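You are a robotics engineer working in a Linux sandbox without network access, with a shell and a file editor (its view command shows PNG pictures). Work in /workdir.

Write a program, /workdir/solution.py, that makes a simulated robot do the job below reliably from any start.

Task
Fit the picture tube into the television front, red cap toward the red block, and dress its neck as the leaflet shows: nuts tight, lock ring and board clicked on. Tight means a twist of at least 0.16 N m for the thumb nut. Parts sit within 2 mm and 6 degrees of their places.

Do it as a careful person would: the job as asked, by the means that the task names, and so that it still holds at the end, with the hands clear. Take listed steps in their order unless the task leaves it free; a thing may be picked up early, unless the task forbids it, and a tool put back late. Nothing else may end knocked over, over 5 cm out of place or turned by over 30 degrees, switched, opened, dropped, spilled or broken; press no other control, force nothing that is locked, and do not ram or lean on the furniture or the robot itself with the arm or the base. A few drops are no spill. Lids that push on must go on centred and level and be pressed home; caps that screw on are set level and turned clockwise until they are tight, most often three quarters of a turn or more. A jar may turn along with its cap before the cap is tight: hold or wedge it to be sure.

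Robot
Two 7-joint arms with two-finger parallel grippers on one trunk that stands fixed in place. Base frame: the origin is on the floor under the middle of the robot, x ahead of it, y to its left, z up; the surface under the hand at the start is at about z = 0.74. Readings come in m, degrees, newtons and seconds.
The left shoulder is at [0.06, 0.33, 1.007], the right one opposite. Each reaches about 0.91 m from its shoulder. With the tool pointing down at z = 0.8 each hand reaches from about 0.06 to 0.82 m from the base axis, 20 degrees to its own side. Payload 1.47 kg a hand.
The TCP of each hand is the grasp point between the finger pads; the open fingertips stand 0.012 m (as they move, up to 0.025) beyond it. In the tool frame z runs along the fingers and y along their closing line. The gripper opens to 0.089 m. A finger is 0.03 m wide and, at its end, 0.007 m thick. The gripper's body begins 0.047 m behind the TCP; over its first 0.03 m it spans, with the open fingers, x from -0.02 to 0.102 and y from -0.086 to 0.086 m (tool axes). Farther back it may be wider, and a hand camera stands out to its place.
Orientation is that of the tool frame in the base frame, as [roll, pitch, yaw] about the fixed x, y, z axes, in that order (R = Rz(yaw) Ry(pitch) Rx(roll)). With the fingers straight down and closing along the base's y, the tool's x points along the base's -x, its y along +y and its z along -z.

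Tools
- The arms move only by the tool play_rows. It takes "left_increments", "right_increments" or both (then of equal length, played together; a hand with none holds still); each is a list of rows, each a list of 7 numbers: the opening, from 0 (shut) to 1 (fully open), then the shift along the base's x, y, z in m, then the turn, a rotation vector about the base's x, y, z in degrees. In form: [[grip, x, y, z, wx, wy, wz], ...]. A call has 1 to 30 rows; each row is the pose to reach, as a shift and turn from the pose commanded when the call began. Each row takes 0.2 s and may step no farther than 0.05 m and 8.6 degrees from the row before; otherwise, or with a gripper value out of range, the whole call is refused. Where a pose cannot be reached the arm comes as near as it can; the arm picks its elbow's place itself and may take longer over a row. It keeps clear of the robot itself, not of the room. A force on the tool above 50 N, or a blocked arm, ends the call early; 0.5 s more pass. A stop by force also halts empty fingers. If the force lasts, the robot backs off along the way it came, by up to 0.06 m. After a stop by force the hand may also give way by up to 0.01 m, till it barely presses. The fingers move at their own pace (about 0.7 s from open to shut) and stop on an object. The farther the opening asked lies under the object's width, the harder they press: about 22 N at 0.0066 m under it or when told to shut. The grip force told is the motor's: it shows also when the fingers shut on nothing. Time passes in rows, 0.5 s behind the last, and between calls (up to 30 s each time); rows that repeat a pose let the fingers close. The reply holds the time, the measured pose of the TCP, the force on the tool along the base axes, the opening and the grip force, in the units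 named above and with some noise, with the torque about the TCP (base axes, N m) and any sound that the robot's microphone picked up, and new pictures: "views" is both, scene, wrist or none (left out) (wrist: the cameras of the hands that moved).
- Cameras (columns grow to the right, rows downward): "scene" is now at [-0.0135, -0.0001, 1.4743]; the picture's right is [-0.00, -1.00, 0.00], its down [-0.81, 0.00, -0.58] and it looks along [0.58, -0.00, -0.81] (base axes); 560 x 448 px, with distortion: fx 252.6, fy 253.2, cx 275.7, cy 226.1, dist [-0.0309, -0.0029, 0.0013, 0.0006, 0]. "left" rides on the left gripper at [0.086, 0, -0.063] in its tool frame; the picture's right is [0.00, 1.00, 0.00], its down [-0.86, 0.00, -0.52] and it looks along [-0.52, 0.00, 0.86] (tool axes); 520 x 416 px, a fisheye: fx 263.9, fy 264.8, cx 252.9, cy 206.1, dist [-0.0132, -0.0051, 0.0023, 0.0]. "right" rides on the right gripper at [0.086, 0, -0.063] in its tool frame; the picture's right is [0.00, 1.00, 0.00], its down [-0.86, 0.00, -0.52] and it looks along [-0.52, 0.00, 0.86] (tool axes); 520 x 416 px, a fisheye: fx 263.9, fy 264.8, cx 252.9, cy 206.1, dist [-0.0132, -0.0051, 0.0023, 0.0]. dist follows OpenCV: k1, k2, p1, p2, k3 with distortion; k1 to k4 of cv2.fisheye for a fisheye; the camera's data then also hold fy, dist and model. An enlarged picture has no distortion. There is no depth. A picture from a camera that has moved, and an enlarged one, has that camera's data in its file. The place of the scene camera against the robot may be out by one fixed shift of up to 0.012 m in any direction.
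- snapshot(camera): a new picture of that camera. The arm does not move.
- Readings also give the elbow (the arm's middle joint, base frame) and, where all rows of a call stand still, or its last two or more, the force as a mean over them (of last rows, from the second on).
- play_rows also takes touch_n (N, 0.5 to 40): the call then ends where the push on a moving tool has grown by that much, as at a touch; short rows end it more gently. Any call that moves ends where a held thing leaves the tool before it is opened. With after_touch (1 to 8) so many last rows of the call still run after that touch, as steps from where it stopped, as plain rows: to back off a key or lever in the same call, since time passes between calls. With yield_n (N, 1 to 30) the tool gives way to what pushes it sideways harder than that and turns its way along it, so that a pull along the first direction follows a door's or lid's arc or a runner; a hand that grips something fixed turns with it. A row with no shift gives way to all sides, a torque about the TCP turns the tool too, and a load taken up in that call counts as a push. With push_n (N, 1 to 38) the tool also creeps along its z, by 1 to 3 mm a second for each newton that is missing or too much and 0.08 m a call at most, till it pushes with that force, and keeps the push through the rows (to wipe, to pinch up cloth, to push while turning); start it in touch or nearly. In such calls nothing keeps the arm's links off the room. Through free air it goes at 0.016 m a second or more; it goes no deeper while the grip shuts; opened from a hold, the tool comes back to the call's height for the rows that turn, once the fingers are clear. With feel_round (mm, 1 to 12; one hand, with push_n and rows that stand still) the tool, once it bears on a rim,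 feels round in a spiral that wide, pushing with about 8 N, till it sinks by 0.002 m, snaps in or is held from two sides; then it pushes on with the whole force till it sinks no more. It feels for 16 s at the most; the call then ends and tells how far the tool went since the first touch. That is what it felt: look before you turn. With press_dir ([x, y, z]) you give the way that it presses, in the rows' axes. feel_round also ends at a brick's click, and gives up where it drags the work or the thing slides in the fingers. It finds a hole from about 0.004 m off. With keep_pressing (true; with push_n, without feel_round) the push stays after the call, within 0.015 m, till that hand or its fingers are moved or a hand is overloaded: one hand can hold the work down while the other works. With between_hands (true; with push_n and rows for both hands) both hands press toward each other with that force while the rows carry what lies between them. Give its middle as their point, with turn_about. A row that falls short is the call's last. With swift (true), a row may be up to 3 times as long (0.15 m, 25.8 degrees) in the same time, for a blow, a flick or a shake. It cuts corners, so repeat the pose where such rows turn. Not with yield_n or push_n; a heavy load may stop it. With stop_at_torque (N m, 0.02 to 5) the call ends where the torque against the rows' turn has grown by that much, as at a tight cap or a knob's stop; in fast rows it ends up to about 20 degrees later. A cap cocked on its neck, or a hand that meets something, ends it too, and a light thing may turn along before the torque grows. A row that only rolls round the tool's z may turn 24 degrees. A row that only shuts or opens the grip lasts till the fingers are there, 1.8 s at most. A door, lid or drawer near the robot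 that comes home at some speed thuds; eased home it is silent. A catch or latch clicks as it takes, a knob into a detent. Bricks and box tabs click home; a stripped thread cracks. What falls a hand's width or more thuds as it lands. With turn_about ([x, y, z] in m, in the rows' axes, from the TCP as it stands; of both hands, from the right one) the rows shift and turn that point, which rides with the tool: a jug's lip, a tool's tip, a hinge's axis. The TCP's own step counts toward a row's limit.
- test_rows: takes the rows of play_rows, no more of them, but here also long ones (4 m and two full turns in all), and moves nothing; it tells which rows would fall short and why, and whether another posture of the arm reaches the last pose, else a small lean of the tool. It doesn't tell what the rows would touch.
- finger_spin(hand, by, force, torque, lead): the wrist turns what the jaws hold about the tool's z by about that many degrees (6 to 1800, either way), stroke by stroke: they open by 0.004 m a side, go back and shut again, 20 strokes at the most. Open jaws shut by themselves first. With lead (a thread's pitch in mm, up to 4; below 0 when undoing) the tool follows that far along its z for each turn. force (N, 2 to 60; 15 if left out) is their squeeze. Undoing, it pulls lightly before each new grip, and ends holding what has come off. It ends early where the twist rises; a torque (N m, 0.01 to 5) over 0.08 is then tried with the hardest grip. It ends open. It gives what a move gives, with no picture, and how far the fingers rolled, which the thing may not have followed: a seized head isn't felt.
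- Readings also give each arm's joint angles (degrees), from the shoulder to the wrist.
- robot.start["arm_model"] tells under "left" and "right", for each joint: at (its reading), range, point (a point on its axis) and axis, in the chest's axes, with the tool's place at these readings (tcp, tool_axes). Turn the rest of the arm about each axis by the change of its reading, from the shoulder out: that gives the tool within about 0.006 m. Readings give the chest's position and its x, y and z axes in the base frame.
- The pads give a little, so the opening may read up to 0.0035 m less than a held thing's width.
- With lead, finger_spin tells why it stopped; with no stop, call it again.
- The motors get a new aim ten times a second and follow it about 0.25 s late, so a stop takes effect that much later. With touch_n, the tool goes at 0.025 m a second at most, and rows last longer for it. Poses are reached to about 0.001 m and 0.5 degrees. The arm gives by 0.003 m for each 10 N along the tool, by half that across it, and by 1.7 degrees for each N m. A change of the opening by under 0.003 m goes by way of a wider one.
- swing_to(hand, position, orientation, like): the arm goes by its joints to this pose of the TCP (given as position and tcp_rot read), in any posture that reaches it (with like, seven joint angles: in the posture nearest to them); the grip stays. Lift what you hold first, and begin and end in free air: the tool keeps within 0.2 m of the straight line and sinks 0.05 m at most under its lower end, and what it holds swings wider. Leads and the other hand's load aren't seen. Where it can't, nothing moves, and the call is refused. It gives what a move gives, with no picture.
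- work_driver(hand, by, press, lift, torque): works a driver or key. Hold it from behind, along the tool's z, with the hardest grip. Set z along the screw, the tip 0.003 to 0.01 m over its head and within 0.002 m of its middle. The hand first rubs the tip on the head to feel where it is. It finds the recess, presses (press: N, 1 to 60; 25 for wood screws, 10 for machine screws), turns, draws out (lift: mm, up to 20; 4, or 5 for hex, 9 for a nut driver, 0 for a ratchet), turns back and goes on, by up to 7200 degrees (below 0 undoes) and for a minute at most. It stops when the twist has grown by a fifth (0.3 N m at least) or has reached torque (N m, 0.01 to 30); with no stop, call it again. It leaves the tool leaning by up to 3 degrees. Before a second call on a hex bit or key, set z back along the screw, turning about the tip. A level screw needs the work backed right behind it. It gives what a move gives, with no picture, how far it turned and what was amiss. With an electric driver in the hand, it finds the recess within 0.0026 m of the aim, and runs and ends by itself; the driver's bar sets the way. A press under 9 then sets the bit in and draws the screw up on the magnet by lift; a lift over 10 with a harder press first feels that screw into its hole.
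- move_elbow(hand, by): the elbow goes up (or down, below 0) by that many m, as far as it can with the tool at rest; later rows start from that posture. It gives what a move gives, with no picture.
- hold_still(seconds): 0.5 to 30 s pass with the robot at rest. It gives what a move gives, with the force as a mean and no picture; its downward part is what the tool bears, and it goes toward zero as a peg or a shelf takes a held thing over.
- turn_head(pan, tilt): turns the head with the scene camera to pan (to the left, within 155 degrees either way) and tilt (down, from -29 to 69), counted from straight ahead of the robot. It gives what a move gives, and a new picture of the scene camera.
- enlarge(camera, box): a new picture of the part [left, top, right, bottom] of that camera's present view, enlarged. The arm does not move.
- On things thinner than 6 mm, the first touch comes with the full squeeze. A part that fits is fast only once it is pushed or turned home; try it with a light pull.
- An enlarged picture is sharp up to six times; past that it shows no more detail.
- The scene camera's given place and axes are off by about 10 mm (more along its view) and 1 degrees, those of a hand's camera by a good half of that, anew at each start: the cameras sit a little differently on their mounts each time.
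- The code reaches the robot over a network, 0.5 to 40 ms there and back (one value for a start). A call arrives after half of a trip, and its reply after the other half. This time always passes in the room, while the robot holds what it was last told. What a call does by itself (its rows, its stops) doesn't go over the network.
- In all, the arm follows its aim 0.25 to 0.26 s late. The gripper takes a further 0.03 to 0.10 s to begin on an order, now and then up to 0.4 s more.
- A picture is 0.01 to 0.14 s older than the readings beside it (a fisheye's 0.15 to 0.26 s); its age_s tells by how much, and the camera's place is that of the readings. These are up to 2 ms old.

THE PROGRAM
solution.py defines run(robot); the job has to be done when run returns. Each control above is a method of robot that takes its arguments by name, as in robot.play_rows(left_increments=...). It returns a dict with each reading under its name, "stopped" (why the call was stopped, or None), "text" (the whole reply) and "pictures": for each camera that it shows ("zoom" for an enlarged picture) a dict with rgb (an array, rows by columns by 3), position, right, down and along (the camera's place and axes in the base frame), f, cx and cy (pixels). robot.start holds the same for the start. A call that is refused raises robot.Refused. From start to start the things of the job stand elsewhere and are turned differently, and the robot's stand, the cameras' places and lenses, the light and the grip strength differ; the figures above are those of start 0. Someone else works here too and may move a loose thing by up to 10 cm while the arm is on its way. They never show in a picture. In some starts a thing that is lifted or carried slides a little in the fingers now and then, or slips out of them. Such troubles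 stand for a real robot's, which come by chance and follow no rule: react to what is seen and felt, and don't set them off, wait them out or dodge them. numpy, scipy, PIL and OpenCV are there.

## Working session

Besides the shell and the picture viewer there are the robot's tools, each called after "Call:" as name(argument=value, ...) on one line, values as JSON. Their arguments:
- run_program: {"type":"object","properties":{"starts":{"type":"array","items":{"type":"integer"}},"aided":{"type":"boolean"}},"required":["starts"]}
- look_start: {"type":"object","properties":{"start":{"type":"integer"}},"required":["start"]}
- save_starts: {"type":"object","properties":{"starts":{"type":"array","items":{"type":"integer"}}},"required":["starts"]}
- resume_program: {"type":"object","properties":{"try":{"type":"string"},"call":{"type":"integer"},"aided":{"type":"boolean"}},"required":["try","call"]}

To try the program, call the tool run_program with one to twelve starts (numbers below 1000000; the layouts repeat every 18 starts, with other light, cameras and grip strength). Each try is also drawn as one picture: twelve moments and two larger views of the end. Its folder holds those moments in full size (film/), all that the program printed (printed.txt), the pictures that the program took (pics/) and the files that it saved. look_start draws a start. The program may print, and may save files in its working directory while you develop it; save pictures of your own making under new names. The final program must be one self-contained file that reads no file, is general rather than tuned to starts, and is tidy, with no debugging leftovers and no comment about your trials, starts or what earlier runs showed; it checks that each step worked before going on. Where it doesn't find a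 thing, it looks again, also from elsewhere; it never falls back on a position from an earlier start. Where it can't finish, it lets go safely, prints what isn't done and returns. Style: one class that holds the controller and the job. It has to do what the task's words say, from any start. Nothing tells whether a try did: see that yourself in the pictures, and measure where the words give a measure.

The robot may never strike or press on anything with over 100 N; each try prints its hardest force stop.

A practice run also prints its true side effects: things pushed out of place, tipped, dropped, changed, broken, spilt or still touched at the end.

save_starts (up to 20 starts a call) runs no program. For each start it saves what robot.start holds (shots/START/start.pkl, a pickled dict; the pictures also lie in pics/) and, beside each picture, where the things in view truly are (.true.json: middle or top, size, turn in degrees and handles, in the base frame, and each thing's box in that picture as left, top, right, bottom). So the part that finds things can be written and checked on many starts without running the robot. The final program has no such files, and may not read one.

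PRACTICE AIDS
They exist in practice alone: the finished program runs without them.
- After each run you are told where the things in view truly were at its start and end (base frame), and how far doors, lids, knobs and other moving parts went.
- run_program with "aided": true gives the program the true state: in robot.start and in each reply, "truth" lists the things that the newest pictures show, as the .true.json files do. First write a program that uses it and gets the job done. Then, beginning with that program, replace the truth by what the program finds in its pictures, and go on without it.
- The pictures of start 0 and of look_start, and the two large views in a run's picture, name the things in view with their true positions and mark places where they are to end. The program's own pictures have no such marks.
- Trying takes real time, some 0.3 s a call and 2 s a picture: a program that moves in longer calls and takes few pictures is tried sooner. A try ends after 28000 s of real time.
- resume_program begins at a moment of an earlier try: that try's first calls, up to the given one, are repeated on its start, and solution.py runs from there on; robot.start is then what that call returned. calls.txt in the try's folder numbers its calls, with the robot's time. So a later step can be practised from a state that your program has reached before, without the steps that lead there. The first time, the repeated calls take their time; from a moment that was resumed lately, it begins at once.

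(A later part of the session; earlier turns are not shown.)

```bash
cd /workdir; ls; wc -l src/*; cat build.sh; cat src/10_head.py src/20_parts.py
```

```text
__pycache__
build.sh
cal1.py
cal2.py
cal3.py
coil_truth.pkl
corr3_left.npy
corr3_right.npy
devlib.py
e.py
ed.py
l10.pkl
lg.sh
m015.py
meas.py
meas2.py
meas3.py
montage.py
off.py
off2.py
pick.py
pics
runs
shots
solution.py
src
src_018b
src_020
src_021
start0
t1.py
t10.py
t11.py
t12.py
t13.py
t14.py
t15.py
t16.py
t17.py
t18.py
t19.py
t2.py
t20.py
t21.py
t22.py
t23.py
t24.py
t3.py
t4.py
t5.py
t6.py
t7.py
t8.py
t9.py
tune.py
tune2.py
tune3.py
view.py
vis.py
x1.py
x2.py
x3.py
x4.py
  179 src/10_head.py
  117 src/20_parts.py
  346 src/30_see.py
  258 src/40_move.py
  499 src/50_job.py
   66 src/90_dev.py
 1465 total
#!/bin/sh
cd /workdir && cat src/10_head.py src/20_parts.py src/30_see.py src/40_move.py src/50_job.py src/90_dev.py $1 > solution.py && python -m py_compile solution.py
"""Assembles the television: tube, thumb nuts, coil, yoke, rings, lock ring and board.

Poses are 4x4 matrices in the base frame, in metres. Shapes are given in millimetres, in a frame at the
foot of each part: x along the long side of the television, -y toward the red block, z up.
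"""
from contextlib import suppress
from functools import cache
from itertools import chain, islice, pairwise, product
from types import SimpleNamespace

import cv2
import numpy as np
from scipy.spatial.transform import Rotation

MM = 0.001
UP = np.array([0.0, 0.0, 1.0])
FLIP = np.diag([1.0, -1.0, -1.0, 1.0])
CORNERS = ((1, 1), (-1, -1), (-1, 1), (1, -1))
inv = np.linalg.inv
norm = np.linalg.norm


def frame(x=0.0, y=0.0, z=0.0, yaw=0.0, pitch=0.0, roll=0.0):
    pose = np.eye(4)
    pose[:3, :3] = Rotation.from_euler("ZYX", [yaw, pitch, roll], degrees=True).as_matrix()
    pose[:3, 3] = x, y, z
    return pose


def shifted(pose, x=0.0, y=0.0, z=0.0):
    pose = pose.copy()
    pose[:3, 3] += x, y, z
    return pose


def apply(pose, points):
    return (np.reshape(points, (-1, 3)) @ pose[:3, :3].T + pose[:3, 3]).reshape(np.shape(points))


def wrap(angle):
    return (angle + 180.0) % 360.0 - 180.0


def heading(vector):
    return np.degrees(np.arctan2(vector[1], vector[0]))


def tilt(pose):
    return np.degrees(np.arccos(min(1.0, abs(pose[2, 2]))))


def turn_vector(pose):
    return Rotation.from_matrix(pose[:3, :3]).as_rotvec(degrees=True)


def gap(pose, other):
    """How far two poses are apart, in mm and in degrees."""
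    return norm(pose[:3, 3] - other[:3, 3]) / MM, norm(turn_vector(pose @ inv(other)))


def between(start, goal, step=40.0, turn=8.0, spin=None):
    """Poses from start to goal, at most step (mm) and turn (degrees) apart, easing in and out.

    spin is the turn about the vertical, where it is not to go the shortest way.
    """
    if spin is None:
        spin = wrap(heading(goal[:, 0]) - heading(start[:, 0]))
    slant = turn_vector(inv(frame(yaw=spin) @ start) @ goal)
    count = int(np.ceil(max(gap(start, goal)[0] / step, (abs(spin) + norm(slant)) / turn, 0.01)))
    shares = np.cumsum([0.5] + [1.0] * (count - 1) + [0.5]) / count
    poses = []
    for share in shares:
        pose = frame(yaw=spin * share) @ start
        pose[:3, :3] = pose[:3, :3] @ Rotation.from_rotvec(slant * share, degrees=True).as_matrix()
        pose[:3, 3] = start[:3, 3] + share * (goal[:3, 3] - start[:3, 3])
        poses.append(pose)
    return poses


def finger_length(opening):
    """How far (mm) the fingertips stand beyond the TCP; they swing on an arc."""
    return np.sqrt(55 ** 2 - (opening / 2 - 9) ** 2) - 30.7


def camera_pose(picture):
    pose = frame(*picture["position"])
    pose[:3, :3] = Rotation.from_matrix(np.transpose([picture[axis] for axis in ("right", "down", "along")])).as_matrix()
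    return pose


def unit(vectors):
    return vectors / np.maximum(norm(vectors, axis=-1, keepdims=True), 1e-12)


def line(start, end, top, bottom=None, radius=0.0, step=4.0):
    """Samples of a straight edge that has the material on its left.

    A row holds a point, the tangent, the depth of the wall under the point, and the radius of a round rod.
    """
    start, end = np.array(start, float), np.array(end, float)
    count = max(1, round(norm(end - start) / step))
    rows = np.zeros((count, 8))
    rows[:, :2] = start + (end - start) * ((np.arange(count) + 0.5) / count)[:, None]
    rows[:, 2:] = top, *unit(end - start), 0.0, 0.0 if bottom is None else top - bottom, radius
    return rows


def arc(radius, top, bottom=None, centre=(0, 0), span=(0, 360), step=3.0):
    """Samples of a round edge; a span that runs backward makes it the edge of a hole."""
    count = max(6, round(radius * np.radians(abs(span[1] - span[0])) / step))
    angles = np.radians(span[0] + (span[1] - span[0]) * (np.arange(count) + 0.5) / count)
    way = np.sign(span[1] - span[0])
    rows = np.zeros((count, 8))
    rows[:, :2] = centre + radius * np.c_[np.cos(angles), np.sin(angles)]
    rows[:, 3:5] = way * np.c_[-np.sin(angles), np.cos(angles)]
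    rows[:, 2], rows[:, 6] = top, 0.0 if bottom is None else top - bottom
    return rows


def hole(radius, top, bottom=None, centre=(0, 0), step=3.0):
    return arc(radius, top, bottom, centre, (360, 0), step)


def sides(half_x, half_y, corner, top, bottom=None, inward=False, step=4.0):
    """The four straight sides of a rectangle, without its corners."""
    x, y = half_x - corner, half_y - corner
    ends = [((-x, -half_y), (x, -half_y)), ((half_x, -y), (half_x, y)),
            ((x, half_y), (-x, half_y)), ((-half_x, y), (-half_x, -y))]
    return np.vstack([line(*(pair[::-1] if inward else pair), top, bottom, step=step) for pair in ends])


def shank(radius, bottom, top):
    """The two outlines of an upright cylinder."""
    return np.array([[0, 0, z, 0, 0, 1, 0, side * radius] for z in np.arange(bottom, top, 3.0) for side in (1, -1)])


def mirrored(rows):
    """A quarter of a shape, repeated in all four quadrants."""
    return np.vstack([rows * [x, y, 1, y, x, 1, 1, 1] for x, y in CORNERS])


def path(corners, top, bottom=None, radius=0.0, step=4.0):
    return np.vstack([line(a, b, top, bottom, radius, step) for a, b in zip(corners, corners[1:])])


def spots(top, *places):
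    return np.array([[x, y, top, 1, 0, 0, 0, 0] for x, y in places], float)


def project(view, points):
    local = apply(inv(view.pose), points)
    return view.centre + view.focal * local[..., :2] / np.maximum(local[..., 2:], MM)


def sample(image, pixels):
    pixels = pixels.astype(np.float32)
    return cv2.remap(image, pixels[..., 0], pixels[..., 1], cv2.INTER_LINEAR, borderMode=cv2.BORDER_REPLICATE)


def disc(radius):
    return cv2.getStructuringElement(cv2.MORPH_ELLIPSE, (2 * round(radius) + 1,) * 2)


def nudged(pose, change):
    """The pose after a shift (mm) and a turn (degrees) about its own origin, both along the base axes."""
    pose = shifted(pose, *change[:3] * MM)
    pose[:3, :3] = Rotation.from_rotvec(change[3:6], degrees=True).as_matrix() @ pose[:3, :3]
    return pose


def solve(errors, axes, rounds=5):
    """Robust least squares: the change that makes the errors small, made up of axes of the size to be expected."""
    amount = np.zeros(len(axes))
    for _ in range(rounds):
        error = errors(amount @ axes)
        slopes = np.array([errors(amount @ axes + 1e-3 * axis) - error for axis in axes]) / 1e-3
        weighted = slopes / (1 + error ** 2)
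        amount -= np.linalg.solve(weighted @ slopes.T + np.eye(len(axes)), weighted @ error + amount)
    return amount @ axes


def part(name, edges, paint, symmetry, solids=(), girths=(), **handling):
    """A kind of part.

    edges, paint (coloured patches) and solids (radius and top of what hides edges) tell how it looks;
    symmetry is the turn that maps its outline on itself, 0 if it is round. Of the handling, width is where
    the fingers hold it, hold the place of the fingertips, yaws and leans the ways the hand may stand, fits
    the turn between equally good seats, entry the height over the front from which it is lowered, press
    the force that seats it, rest the height at which it waits over the mat, drop how far over its seat it is
    let go, play how far aside it may come down, and standoff the room under the fingers when it is looked at.
    A part that can topple also has tints (all its colours), girths (radius and height of the circles that
    complete its body) and waist (the height at which it is gripped when it lies askew).
    """
    edges = np.vstack(edges)
    body = np.vstack([edges, edges - edges[:, 6:7] * np.eye(8)[2]] + [arc(*girth, step=1.5) for girth in girths])[:, :3]
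    radius = norm(edges[:, :2], axis=1).max()
    usual = dict(yaws=range(0, 360, 30), leans=(0, -8, 8), fits=symmetry or 30, entry=NECK_TOP, press=4.0,
                 rest=0.0, drop=0.0, play=0.0, standoff=25.0, snaps=False, bright=False, tints=set(),
                 reaches=(max(1.5, radius / 35), 1.5, 1.0, 0.6, 0.4))
    height = max([edges[:, 2].max()] + [top for _, top in solids])
    return SimpleNamespace(name=name, edges=edges, paint=paint, symmetry=symmetry, solids=solids, body=body,
                           radius=radius, height=height, **usual | handling)


def magnet(colour):
    tab = np.vstack([line((27.3, 0), (27.3, 3.2), 3, 0, step=1.6), line((27, 3.5), (21, 3.5), 3, 0, step=1.6)])
    return part(f"{colour} ring",
                [mirrored(tab), mirrored(arc(20.45, 3, 0, span=(13, 90), step=2)), hole(14.6, 3, 0, step=2)],
                [(colour, arc(17.5, 3)), (colour, spots(3, (24, 0), (-24, 0)))], 180,
                width=40.9, hold=(0, 0, -2.5), yaws=(0, 180), rest=8.0, drop=5.5, tints={colour}, waist=1.5)


def on_neck(kind, height):
    """A kind of part as it looks at that height on the neck, which hides some of it."""
    if kind.entry < NECK_TOP or kind is BOARD:
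        return kind
    neck = [(11, NECK_TOP - 10 - height)] + [(14, SLEEVE_TOP - height)] * (kind.rest > 0)
    return SimpleNamespace(**vars(kind) | {"solids": [*kind.solids, *neck]})


NECK_TOP = 189.0
STUDS = [(82.0 * x, 66.0 * y) for x, y in CORNERS]
RIM_EDGES = [sides(105, 87.5, 16, 14.2, 0), sides(101, 83.5, 12, 14.2, 3.2, inward=True)]
WINDOW = sides(56, 43, 14, 3.1, 0, inward=True)
BLOCK = ("red", line((-26, -73), (26, -73), 14))
WIRE = [(10, -47.9), (19, -47.9), (42.1, -46), (58.2, -33.2), (60.5, -14), (60.5, 0)]
DODECAGON = [(11.5 * np.cos(a), 11.5 * np.sin(a)) for a in np.radians(np.arange(15, 376, 30))]
TRACES = np.vstack([line(a, b, 14, step=1.5) for a, b in [
    ((5, -19.8), (-20, -19.8)), ((8.5, -25.3), (17.5, -16)), ((17.7, -15), (17.7, -2)), ((20.3, -14), (20.3, 1)),
    ((6, 20), (6, 14)), ((9.9, 14), (9.9, 20)), ((11, 20), (11, 14)), ((15, 14), (15, 20)), ((-16.6, 8), (-16.6, 0))]])

RIM = part("television front", RIM_EDGES, [BLOCK, ("pale", sides(103, 85.5, 16, 14))], 360,
           solids=[(13, NECK_TOP), (30, 70), (52, 36)], bright=True)
FRONT = part("television front",
             [*RIM_EDGES, WINDOW] + [arc(7.9, 24.2, centre=stud) for stud in STUDS],
             [BLOCK, ("pale", sides(80, 55, 10, 3, step=10))], 360, tints={"black"})
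SILHOUETTE = part("television front", [RIM_EDGES[0], WINDOW], [], 360,
                  reaches=(16, 12, 8, 5, 3))
TUBE = part("picture tube",
            [mirrored(np.vstack([hole(4.05, 22.8, 20.6, STUDS[0], 2), arc(9.4, 22.8, 20.6, STUDS[0], (-60, 140), 2),
                                 line((66.3, 43), (78.3, 52.7), 22.8, 20.6), line((72.3, 68.5), (56.3, 55.6), 22.8, 20.6),
                                 line((64, 0), (64, 16), 30.3), line((24, 51.55), (0, 51.55), 30.3),
                                 line((54.9, 16), (54.9, 0), 30.3), line((0, 42.4), (24, 42.4), 30.3)])),
             shank(11.15, 100, 172)],
            [("red", spots(52, (0, -37), (4, -37), (-4, -37))), ("dark", sides(46, 34, 16, 36, step=8))], 360,
            solids=[(6, 185), (11, 178), (22, 90), (36, 60)],
            width=22.4, hold=(0, 0, 133), leans=(0,), entry=24.0, press=8.0)
NUT = part("thumb nut", [path(DODECAGON, 20, 9, step=1.2), hole(3.4, 20, step=1)], [("yellow", arc(7.3, 20))], 30,
           width=22.4, hold=(0, 0, 8), leans=(0,), entry=35.0, press=2.5,
           tints={"yellow", "green"}, girths=[(7.5, 0), (7.5, 3)], waist=14.5)
COIL = part("coil",
            [mirrored(path(way, 3.5, radius=-3.12)) for way in (WIRE, WIRE[::-1])]
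            + [sides(8.9, 5.9, 1.5, 17.3, step=2) + [0, 50.4, 0, 0, 0, 0, 0, 0]],
            [("dark", mirrored(path(WIRE, 3.5))), ("pale", spots(17.3, (0, 50), (5, 50), (-5, 50)))], 360,
            width=18.2, hold=(0, 58, 8.5), yaws=(90, 270), leans=(0, 7, -8, 9, 11, -16, 16, -24, 24),
            entry=NECK_TOP + 1, play=26.0, standoff=140.0)
YOKE = part("yoke", [arc(14.15, 67.1, step=2), hole(11.6, 68, step=2), arc(22.45, 40, 37, step=2),
                     shank(14.25, 44, 66), arc(28.2, 0.3)],
            [("copper", arc(26, 7)), ("pale", arc(18.5, 40))], 0, solids=[(13.8, 67), (22, 37)],
            width=28.5, hold=(0, 0, 48), leans=(0, -8, -14), press=7.0,
            tints={"copper", "red", "yellow", "grey", "black"}, girths=[(21, 12), (19, 30), (14.2, 50)], waist=59.0)
YOKE_ON_SIDE = part("yoke", [path([(-34, -30), (-22, -23), (5, -22), (5, -15), (34, -15), (34, 15), (5, 15), (5, 22),
                                   (-22, 23), (-34, 30)], 24)],
                    [("pale", spots(24, *product((14, 21, 28), (-8, 0, 8)))),
                     ("copper", spots(24, *product((-30, -24), (-16, -8, 0, 8, 16))))], 360)
MAGNETS = [magnet(colour) for colour in ("purple", "red", "blue")]
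SPACER = part("spacer", [arc(19.48, 3, 0, step=2), hole(14.6, 3, 0, step=2)], [("yellow", arc(17, 3))], 0,
              width=38.9, hold=(0, 0, -2.5), rest=8.0, drop=4.0, tints={"yellow", "green"}, waist=1.5)
PEG = part("peg", [arc(17, 8, 0), arc(9, 8)], [], 0, tints={"black"})
LOCK = part("lock ring", [arc(18.75, 12.9, 0, step=2), hole(11.6, 12.9, 6, step=2)], [("dark", arc(15.2, 13))], 0,
            width=38.0, hold=(0, 0, 3.5), press=12.0, snaps=True, tints={"black"}, girths=[(14.6, 0)], waist=6.5)
BOARD = part("board", [sides(26, 26, 3, 14, 12.4, step=2), sides(12, 12, 2, 27, step=2)],
             [("green", sides(21, 21, 0, 14)), ("pale", sides(8, 8, 0, 27))], 90, solids=[(14, 26)],
             width=26.1, hold=(0, 0, 17), yaws=range(0, 360, 90), fits=360, press=16.0, snaps=True)

# The leaflet: each part with the place of its foot in the front's frame.
STEPS = ([(TUBE, (0, 0, 4))] + [(NUT, (*stud, 32)) for stud in STUDS] + [(COIL, (0, 0, 34)), (YOKE, (0, 0, 78))]
         + [(MAGNETS[layer // 2], (0, 0, 118 + 3 * layer)) for layer in range(6)]
         + [(SPACER, (0, 0, 136)), (LOCK, (0, 0, 140)), (BOARD, (0, 0, 180))])
SLEEVE_TOP = 145.0
FREE_RUN = 2120.0  # degrees that a thumb nut turns with hardly any twist
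HOVER = 10.0
STEEP = 27.0  # degrees of lean from which the wrist comes down among the things

HANDS = {"left": 1, "right": -1}
FULL_OPENING = 89.0
TABLE = 0.74
MAT = 7.0
WORKSPACE = ((0.18, 0.9), (-0.66, 0.72))
HUES = {"mat": (-0.55, -0.22), "red": (1.3, -0.05), "blue": (-0.6, 0.75), "purple": (0.55, 0.85),
        "yellow": (0.22, -1.3), "green": (-0.45, -0.95), "grey": (0.03, -0.05), "copper": (0.85, -1.0)}
# Twist, lean and roll of the hand in degrees, and how far it stands aside in mm.
CALIBRATION_VIEWS = ((0, -22, 0, 0), (-100, 0, 0, 45), (0, 0, 20, 0), (100, 0, 0, -45), (20, 0, -20, 0))
# The ways a pose may change in a fit: each row is a shift (mm) and a turn (degrees) of the size to be expected.
FREE = np.diag([20, 20, 10, 10, 10, 20.0])
LEVEL = FREE[[0, 1, 5]]
```

```bash
cd /workdir; cat src/40_move.py
```

```text
    # ---- Moving the hands

    def tool(self, hand):
        return frame(*self.state[f"{hand}_position"], *self.state[f"{hand}_tcp_rot"][::-1])

    def width(self, hand):
        return self.state[f"{hand}_grip_width"] / MM

    def play(self, hand, poses, **options):
        """Leads a hand through the poses. Returns why it stopped early, or None."""
        longest = np.array([49, 8.5]) * (3 if options.get("swift") else 1)
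        poses = [pose for start, goal in pairwise([self.aim[hand], *poses])
                 for pose in ([goal] if all(gap(start, goal) < longest) else between(start, goal))]
        for first in range(0, len(poses), 30):
            batch, start = poses[first:first + 30], self.aim[hand]
            rows, turned = [], np.zeros(3)
            for pose in batch:
                turn = turn_vector(pose @ inv(start))
                turned = min(turn, turn - 360 * unit(turn), key=lambda each: norm(each - turned))
                rows.append(np.r_[self.opening[hand] / FULL_OPENING, pose[:3, 3] - start[:3, 3], turned].tolist())
            self.state = self.robot.play_rows(**{f"{hand}_increments": rows}, **options)
            self.clicked |= any(sound in str(self.state.get("heard")) for sound in ("snap", "click"))
            distance, angle = gap(self.tool(hand), batch[-1])
            if self.state["stopped"] or distance > 10 or angle > 4:
                self.aim[hand] = self.tool(hand)
                return self.state["stopped"] or "the arm fell short"
            self.aim[hand] = batch[-1]
        return None

    def move(self, hand, goal, step=10.0, rest=0, **options):
        return self.play(hand, between(self.aim[hand], goal, step, 5.0) + [goal] * rest, **options)

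    def set_grip(self, hand, opening):
        self.opening[hand] = min(opening, FULL_OPENING)
        self.play(hand, [self.aim[hand]] * (3 if opening == 0 else 1))

    def descend(self, hand, goals, force):
        """Goes slowly through the goals until the tool is pushed back with that force. Returns whether it was."""
        self.aim[hand] = self.tool(hand)
        last_stretch = shifted(goals[-1], z=min(0.006, (self.aim[hand][2, 3] - goals[-1][2, 3]) / 2))
        stops = [self.aim[hand], *goals[:-1], last_stretch]
        poses = [pose for start, goal in pairwise(stops) for pose in between(start, goal, 2.5, 2.0)]
        return bool(self.play(hand, poses + between(last_stretch, goals[-1], 1.0) + [goals[-1]], touch_n=force))

    def rise(self, hand, height, step):
        """Lifts the tool to that height: straight up at first, then inward as far as the arm's reach demands."""
        start = self.aim[hand]
        lift = max(0.0, height - start[2, 3])
        middle, top = (self.within_reach(hand, shifted(start, z=share * lift), 5) for share in (0.6, 1.0))
        self.play(hand, between(start, middle, step)[:-1] + between(middle, top, step) + [top] * 2)

    def twist(self, hand, pose):
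        """How far the camera's side is turned from facing away from the shoulder; the last joint follows this."""
        return wrap(heading(pose[:, 0]) - heading(pose[:3, 3] - self.shoulder[hand]))

    def spare_reach(self, hand, pose):
        """How much farther out (mm) the arm could hold this pose."""
        wrist = pose[:3, 3] - 0.247 * pose[:3, 2] - self.shoulder[hand]
        return (np.sqrt(max(0.649 ** 2 - wrist[2] ** 2, 0)) + 0.076 - norm(wrist[:2])) / MM

    def within_reach(self, hand, pose, spare=8.0):
        outward = unit(pose[:2, 3] - self.shoulder[hand][:2])
        return shifted(pose, *outward * min(0, self.spare_reach(hand, pose) - spare) * MM)

    def standing(self, without):
        """The kind and pose of everything that stands on the table."""
        return ([(FRONT, self.front)] + [(thing.kind, thing.pose) for thing in self.loose if thing is not without]
                + [(kind, self.front @ seat) for kind, seat in self.fitted] + [(PEG, peg) for peg in self.pegs])

    def obstacles(self, without=None):
        """Points on all that stands on the table, but for the parts on the neck, which hold the next ones."""
        things = [(kind, pose) for kind, pose in self.standing(without) if not self.is_on_neck(pose)]
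        shapes = [np.vstack([kind.edges[::3]] + [arc(radius, z, step=6) for radius, top in kind.solids
                                                 for z in np.arange(top, top / 2, -12)]) for kind, _ in things]
        return np.vstack([apply(pose, shape[:, :3] * MM) for shape, (_, pose) in zip(shapes, things)])

    def room(self, pose, boxes, obstacles):
        """The room (mm) that boxes in the tool frame leave to the obstacles, and to the leaflet behind the mat."""
        nearby = norm(obstacles[:, :2] - pose[:2, 3] + 0.12 * pose[:2, 2], axis=1) < 0.22
        local = apply(inv(pose), obstacles[nearby]) / MM
        outside = np.maximum(boxes[:, :1] - local, local - boxes[:, 1:])
        distance = norm(np.maximum(outside, 0), axis=-1) + np.minimum(outside.max(-1), 0)
        corners = apply(pose, np.stack([boxes[:, pick, range(3)] for pick in product((0, 1), repeat=3)]) * MM)
        height = corners[..., 2] - self.front[2, 3]
        behind = np.maximum(self.mat[:, 0].max() + 0.02 + 0.25 * height - corners[..., 0], height - 0.28)
        return distance.min(initial=100), behind.min() / MM

    def park(self, hand):
        home = frame(0.3, 0.47 * HANDS[hand], TABLE + 0.33) @ FLIP
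        if gap(self.aim[hand], home)[0] > 20:
            self.travel(hand, home)

    def travel(self, hand, goal):
        """Goes up, across at a height that clears everything, and down to the goal. Returns why it stopped."""
        start = self.aim[hand]
        wrist = self.state[f"{hand}_joint angles"][6] * HANDS[hand]
        bearing = [heading(pose[:3, 3] - self.shoulder[hand]) for pose in (start, goal)]
        spin = self.twist(hand, goal) - wrist - wrap(self.twist(hand, start) - wrist) + bearing[1] - bearing[0]
        boxes = self.hand_boxes(max(self.opening[hand], self.width(hand)))
        if self.load and self.load.hand == hand:
            shape = self.load.thing.kind.edges[:, :3]
            points = apply(self.load.pose, np.vstack([shape, shape * [1, 1, 0]]) * MM) / MM
            boxes = np.vstack([boxes, [[points.min(0), points.max(0)]]])
        obstacles = self.obstacles(self.load and self.load.thing)
        ends = [frame(*pose[:3, 3] + 0.04 * UP, heading(pose[:, 0])) @ FLIP if tilt(pose) > STEEP else pose
                for pose in (start, goal)]
        lowest = max(pose[2, 3] for pose in ends)
        for height in np.arange(lowest, max(lowest, TABLE + 0.33) + 0.02, 0.02):
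            up, over = (self.within_reach(hand, shifted(pose, z=height - pose[2, 3])) for pose in ends)
            across = [self.within_reach(hand, pose) for pose in between(up, over, spin=spin)]
            if self.mat is None or all(min(self.room(pose, boxes, obstacles)) > 16 for pose in across):
                break
        rise = between(start, up, 25.0) if gap(start, up)[0] > 2 else []
        sink = between(over, goal, 25.0) if gap(over, goal)[0] > 2 else []
        return self.play(hand, rise + across + sink + [goal] * 3)

    def go(self, hand, goal):
        """Takes a hand to the goal, with the other one out of its way."""
        for other in HANDS.keys() - {hand}:
            self.park(other)
        self.busy = hand
        return self.travel(hand, goal)

    # ---- Choosing hand and grip

    @staticmethod
    def grip(kind, yaw, lean):
        """The pose of the tool in the frame of the part that it holds."""
        return frame(*np.array(kind.hold) * MM, yaw, lean) @ frame(z=finger_length(kind.width) * MM) @ FLIP

    @staticmethod
    def fingertips(pose, kind):
        """The height of the lowest corner of the fingertips when they are shut on a part."""
        corners = [(15 * x, (kind.width / 2 + 7) * y, finger_length(kind.width)) for x, y in CORNERS]
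        return apply(pose, np.array(corners) * MM)[:, 2].min()

    def can_lean(self, hand, pose):
        """Whether a steep pose keeps the wrist bent, over the mat, and the forearm away from the neck."""
        wrist = pose[:2, 3] - 0.247 * pose[:2, 2]
        arm = wrist - self.shoulder[hand][:2]
        return (norm(arm) > 0.3 and pose[:2, 2] @ unit(arm) < 2 * (norm(arm) - 0.27) and self.inside_mat(wrist) > -0.06
                and norm(wrist - 0.06 * unit(arm) - self.front[:2, 3]) > 0.22 * np.sin(np.radians(tilt(pose))))

    def strain(self, hand, pose, boxes, obstacles, least_room):
        """How awkward a pose is: infinite if the arm cannot hold it, or with less than least_room (mm)."""
        spare, twist = self.spare_reach(hand, pose), abs(self.twist(hand, pose))
        if spare < 8 or twist > 150 or tilt(pose) > STEEP and not self.can_lean(hand, pose):
            return np.inf
        room, behind = self.room(pose, boxes, obstacles)
        if room < least_room:
            return np.inf
        return max(0, 35 - spare) / 15 + (twist / 130) ** 4 + max(0, 14 - room) / 3 + max(0, 10 - behind) / 15

    def best_move(self, thing, start, goals, lift):
        """The easiest way for one hand to take a thing from start to one of the goals, coming from lift (mm) above."""
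        kind, obstacles = thing.kind, self.obstacles(thing)
        boxes = self.hand_boxes(kind.width + 16)
        best = SimpleNamespace(cost=np.inf)
        for lean, hand, yaw in product(kind.leans, HANDS, kind.yaws):
            grip = self.grip(kind, yaw, lean)
            turn = abs(self.twist(hand, start @ grip) - self.twist(hand, self.aim[hand]))
            cost = abs(lean) / 8 + max(0, abs(lean) - 14) + turn / 500 + 0.5 * (hand != self.busy)
            if cost < best.cost:
                cost += self.strain(hand, start @ grip, boxes, obstacles, -np.inf)
            for index, goal in enumerate(goals):
                spare = self.spare_reach(hand, shifted(goal @ grip, z=lift * MM)) + kind.play
                if cost < best.cost and spare > 5:
                    total = (cost + max(0, 20 - spare) / 8 + self.strain(hand, goal @ grip, boxes, obstacles, 0)
                             + abs(self.twist(hand, goal @ grip) - self.twist(hand, start @ grip)) / 500)
                    if total < best.cost:
                        best = SimpleNamespace(cost=total, hand=hand, grip=grip, goal=goal, index=index)
        return best

    def inside_mat(self, place):
        return cv2.pointPolygonTest(np.float32(self.mat), place.tolist(), True)

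    def on_mat(self, kind, place):
        """Whether a part would lie flat on the mat there, clear of the television."""
        return bool(self.inside_mat(place) > (0.5 * kind.radius + 10) * MM and norm(place - self.front[:2, 3]) > 0.12
                    and not self.in_front(frame(*place)))

    def free_spots(self, thing, near):
        """Poses in which a thing could be set down on the mat, nearest first."""
        kind, obstacles = thing.kind, self.obstacles(thing)[:, :2]
        places = np.array(list(product(*(np.arange(low, high, 0.025) for low, high in zip(self.mat.min(0), self.mat.max(0))))))
        for place in sorted(places, key=lambda place: norm(place - near)):
            nearby = obstacles[norm(obstacles - place, axis=1) < (kind.radius + 30) * MM]
            if self.on_mat(kind, place) and (norm(nearby - place, axis=1) > 0.045).all():
                for yaw in range(0, kind.fits, 45):
                    spot = frame(*place, self.front[2, 3], yaw)
                    outline = apply(spot, kind.edges[::4, :3] * MM)[:, None, :2]
                    if norm(outline - nearby, axis=-1).min(initial=1) > 0.015:
                        yield spot

    def plan(self, thing, seats):
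        """How to move a thing to one of its seats, or else to a spot from which that can be done; or None."""
        lift = thing.kind.entry + HOVER - thing.kind.drop - seats[0][2, 3] / MM
        goals = [shifted(self.front @ seat, z=thing.kind.drop * MM) for seat in seats]
        direct, moves = self.best_move(thing, thing.pose, goals, lift), []
        if direct.cost < np.inf:
            direct.seat = seats[direct.index]
            moves.append(direct)
        for spot in islice(self.free_spots(thing, self.front[:2, 3] * [0.7, 0.5]), 600):
            if direct.cost < 12 or len(moves) == 25:
                break
            move = self.best_move(thing, thing.pose, [spot], HOVER)
            if move.cost < np.inf:
                move.cost, move.seat = move.cost + self.best_move(thing, spot, goals, lift).cost, None
                moves += [move] if move.cost < np.inf else []
        return min(moves, key=lambda move: move.cost, default=None)

    def footing(self, thing, tool, lean):
        """The spot that a thing gripped askew would stand on once the hand has that lean, in the tool frame.

        Also returns how far (mm) it would fall there, because the fingertips touch down first.
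        """
        kind, leaning = thing.kind, frame(pitch=lean) @ FLIP
        carried = leaning @ inv(tool) @ thing.pose
        lowest = apply(carried, kind.body * MM)[:, 2].min()
        fall = max(0.0, lowest - self.fingertips(leaning, kind))
        return inv(leaning) @ frame(*apply(carried, kind.waist * MM * UP)[:2], lowest - fall), fall / MM

    def plan_righting(self, thing, tried, least_room):
        """A grip on a thing that lies askew, and the lean of the hand that then has it upright; or None.

        What one turn cannot set on its foot is laid on its side first.
        """
        kind, obstacles, axis = thing.kind, self.obstacles(thing), thing.pose[:3, 2]
        body, waist = apply(thing.pose, kind.body * MM), apply(thing.pose, kind.waist * MM * UP)
        girth = body[np.abs(kind.body[:, 2] - kind.waist) < 10] - waist
        off_mat = body[:, 2].min() < self.front[2, 3] - MAT / 2 * MM
        ground = self.front[2, 3] + (0.6 + 3.2 * self.in_front(thing.pose) - MAT * off_mat) * MM
        best = SimpleNamespace(cost=np.inf)
        for lean, yaw in product((0, 15, 30, -15, -30), range(0, 360, 10)):
            stand = frame(*waist, yaw, lean) @ FLIP
            x, skew, z = axis @ stand[:3, :3]
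            wanted = wrap(heading((-z, -x)) + np.array([0, 90, -90]))
            ends = np.clip(wanted, -62, 30)
            shortfall = np.abs(wanted - ends) / (12 if kind.rest else 4)
            efforts = np.where(shortfall < 4, shortfall + np.abs(ends) / 60 + [0, 15, 15], np.inf)
            width, end = 2 * np.abs(girth @ stand[:3, 1]).max() / MM, ends[efforts.argmin()]
            effort = (efforts.min() + 10 * abs(skew) + abs(lean) / 30 + (width - kind.width) / 6
                      + sum(5 for other in tried if gap(stand, other)[1] < 15))
            if abs(skew) > 0.18 or effort > best.cost:
                continue
            boxes = np.vstack([self.hand_boxes(width), self.hand_boxes(width + 10)])
            for aside, depth in product((0, -4, 4, -8, 8), (8, 5, 3, 1)):
                tool = stand @ frame(aside * MM, 0, (depth - finger_length(width)) * MM)
                tool = shifted(tool, z=max(0.0, ground - self.fingertips(tool, kind)))
                across, _, beyond = apply(inv(tool), waist) / MM
                overlap = finger_length(width) - beyond
                cost = effort + (across / 7) ** 2 + 5 / max(overlap + 1, 0.1) + self.footing(thing, tool, end)[1] / 4
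                for hand in HANDS:
                    total = cost + self.strain(hand, tool, boxes, obstacles, least_room) if cost < best.cost else np.inf
                    if total < best.cost and overlap > 0:
                        best = SimpleNamespace(cost=total, hand=hand, tool=tool, width=width, lean=end)
        return best if best.cost < np.inf else None
```

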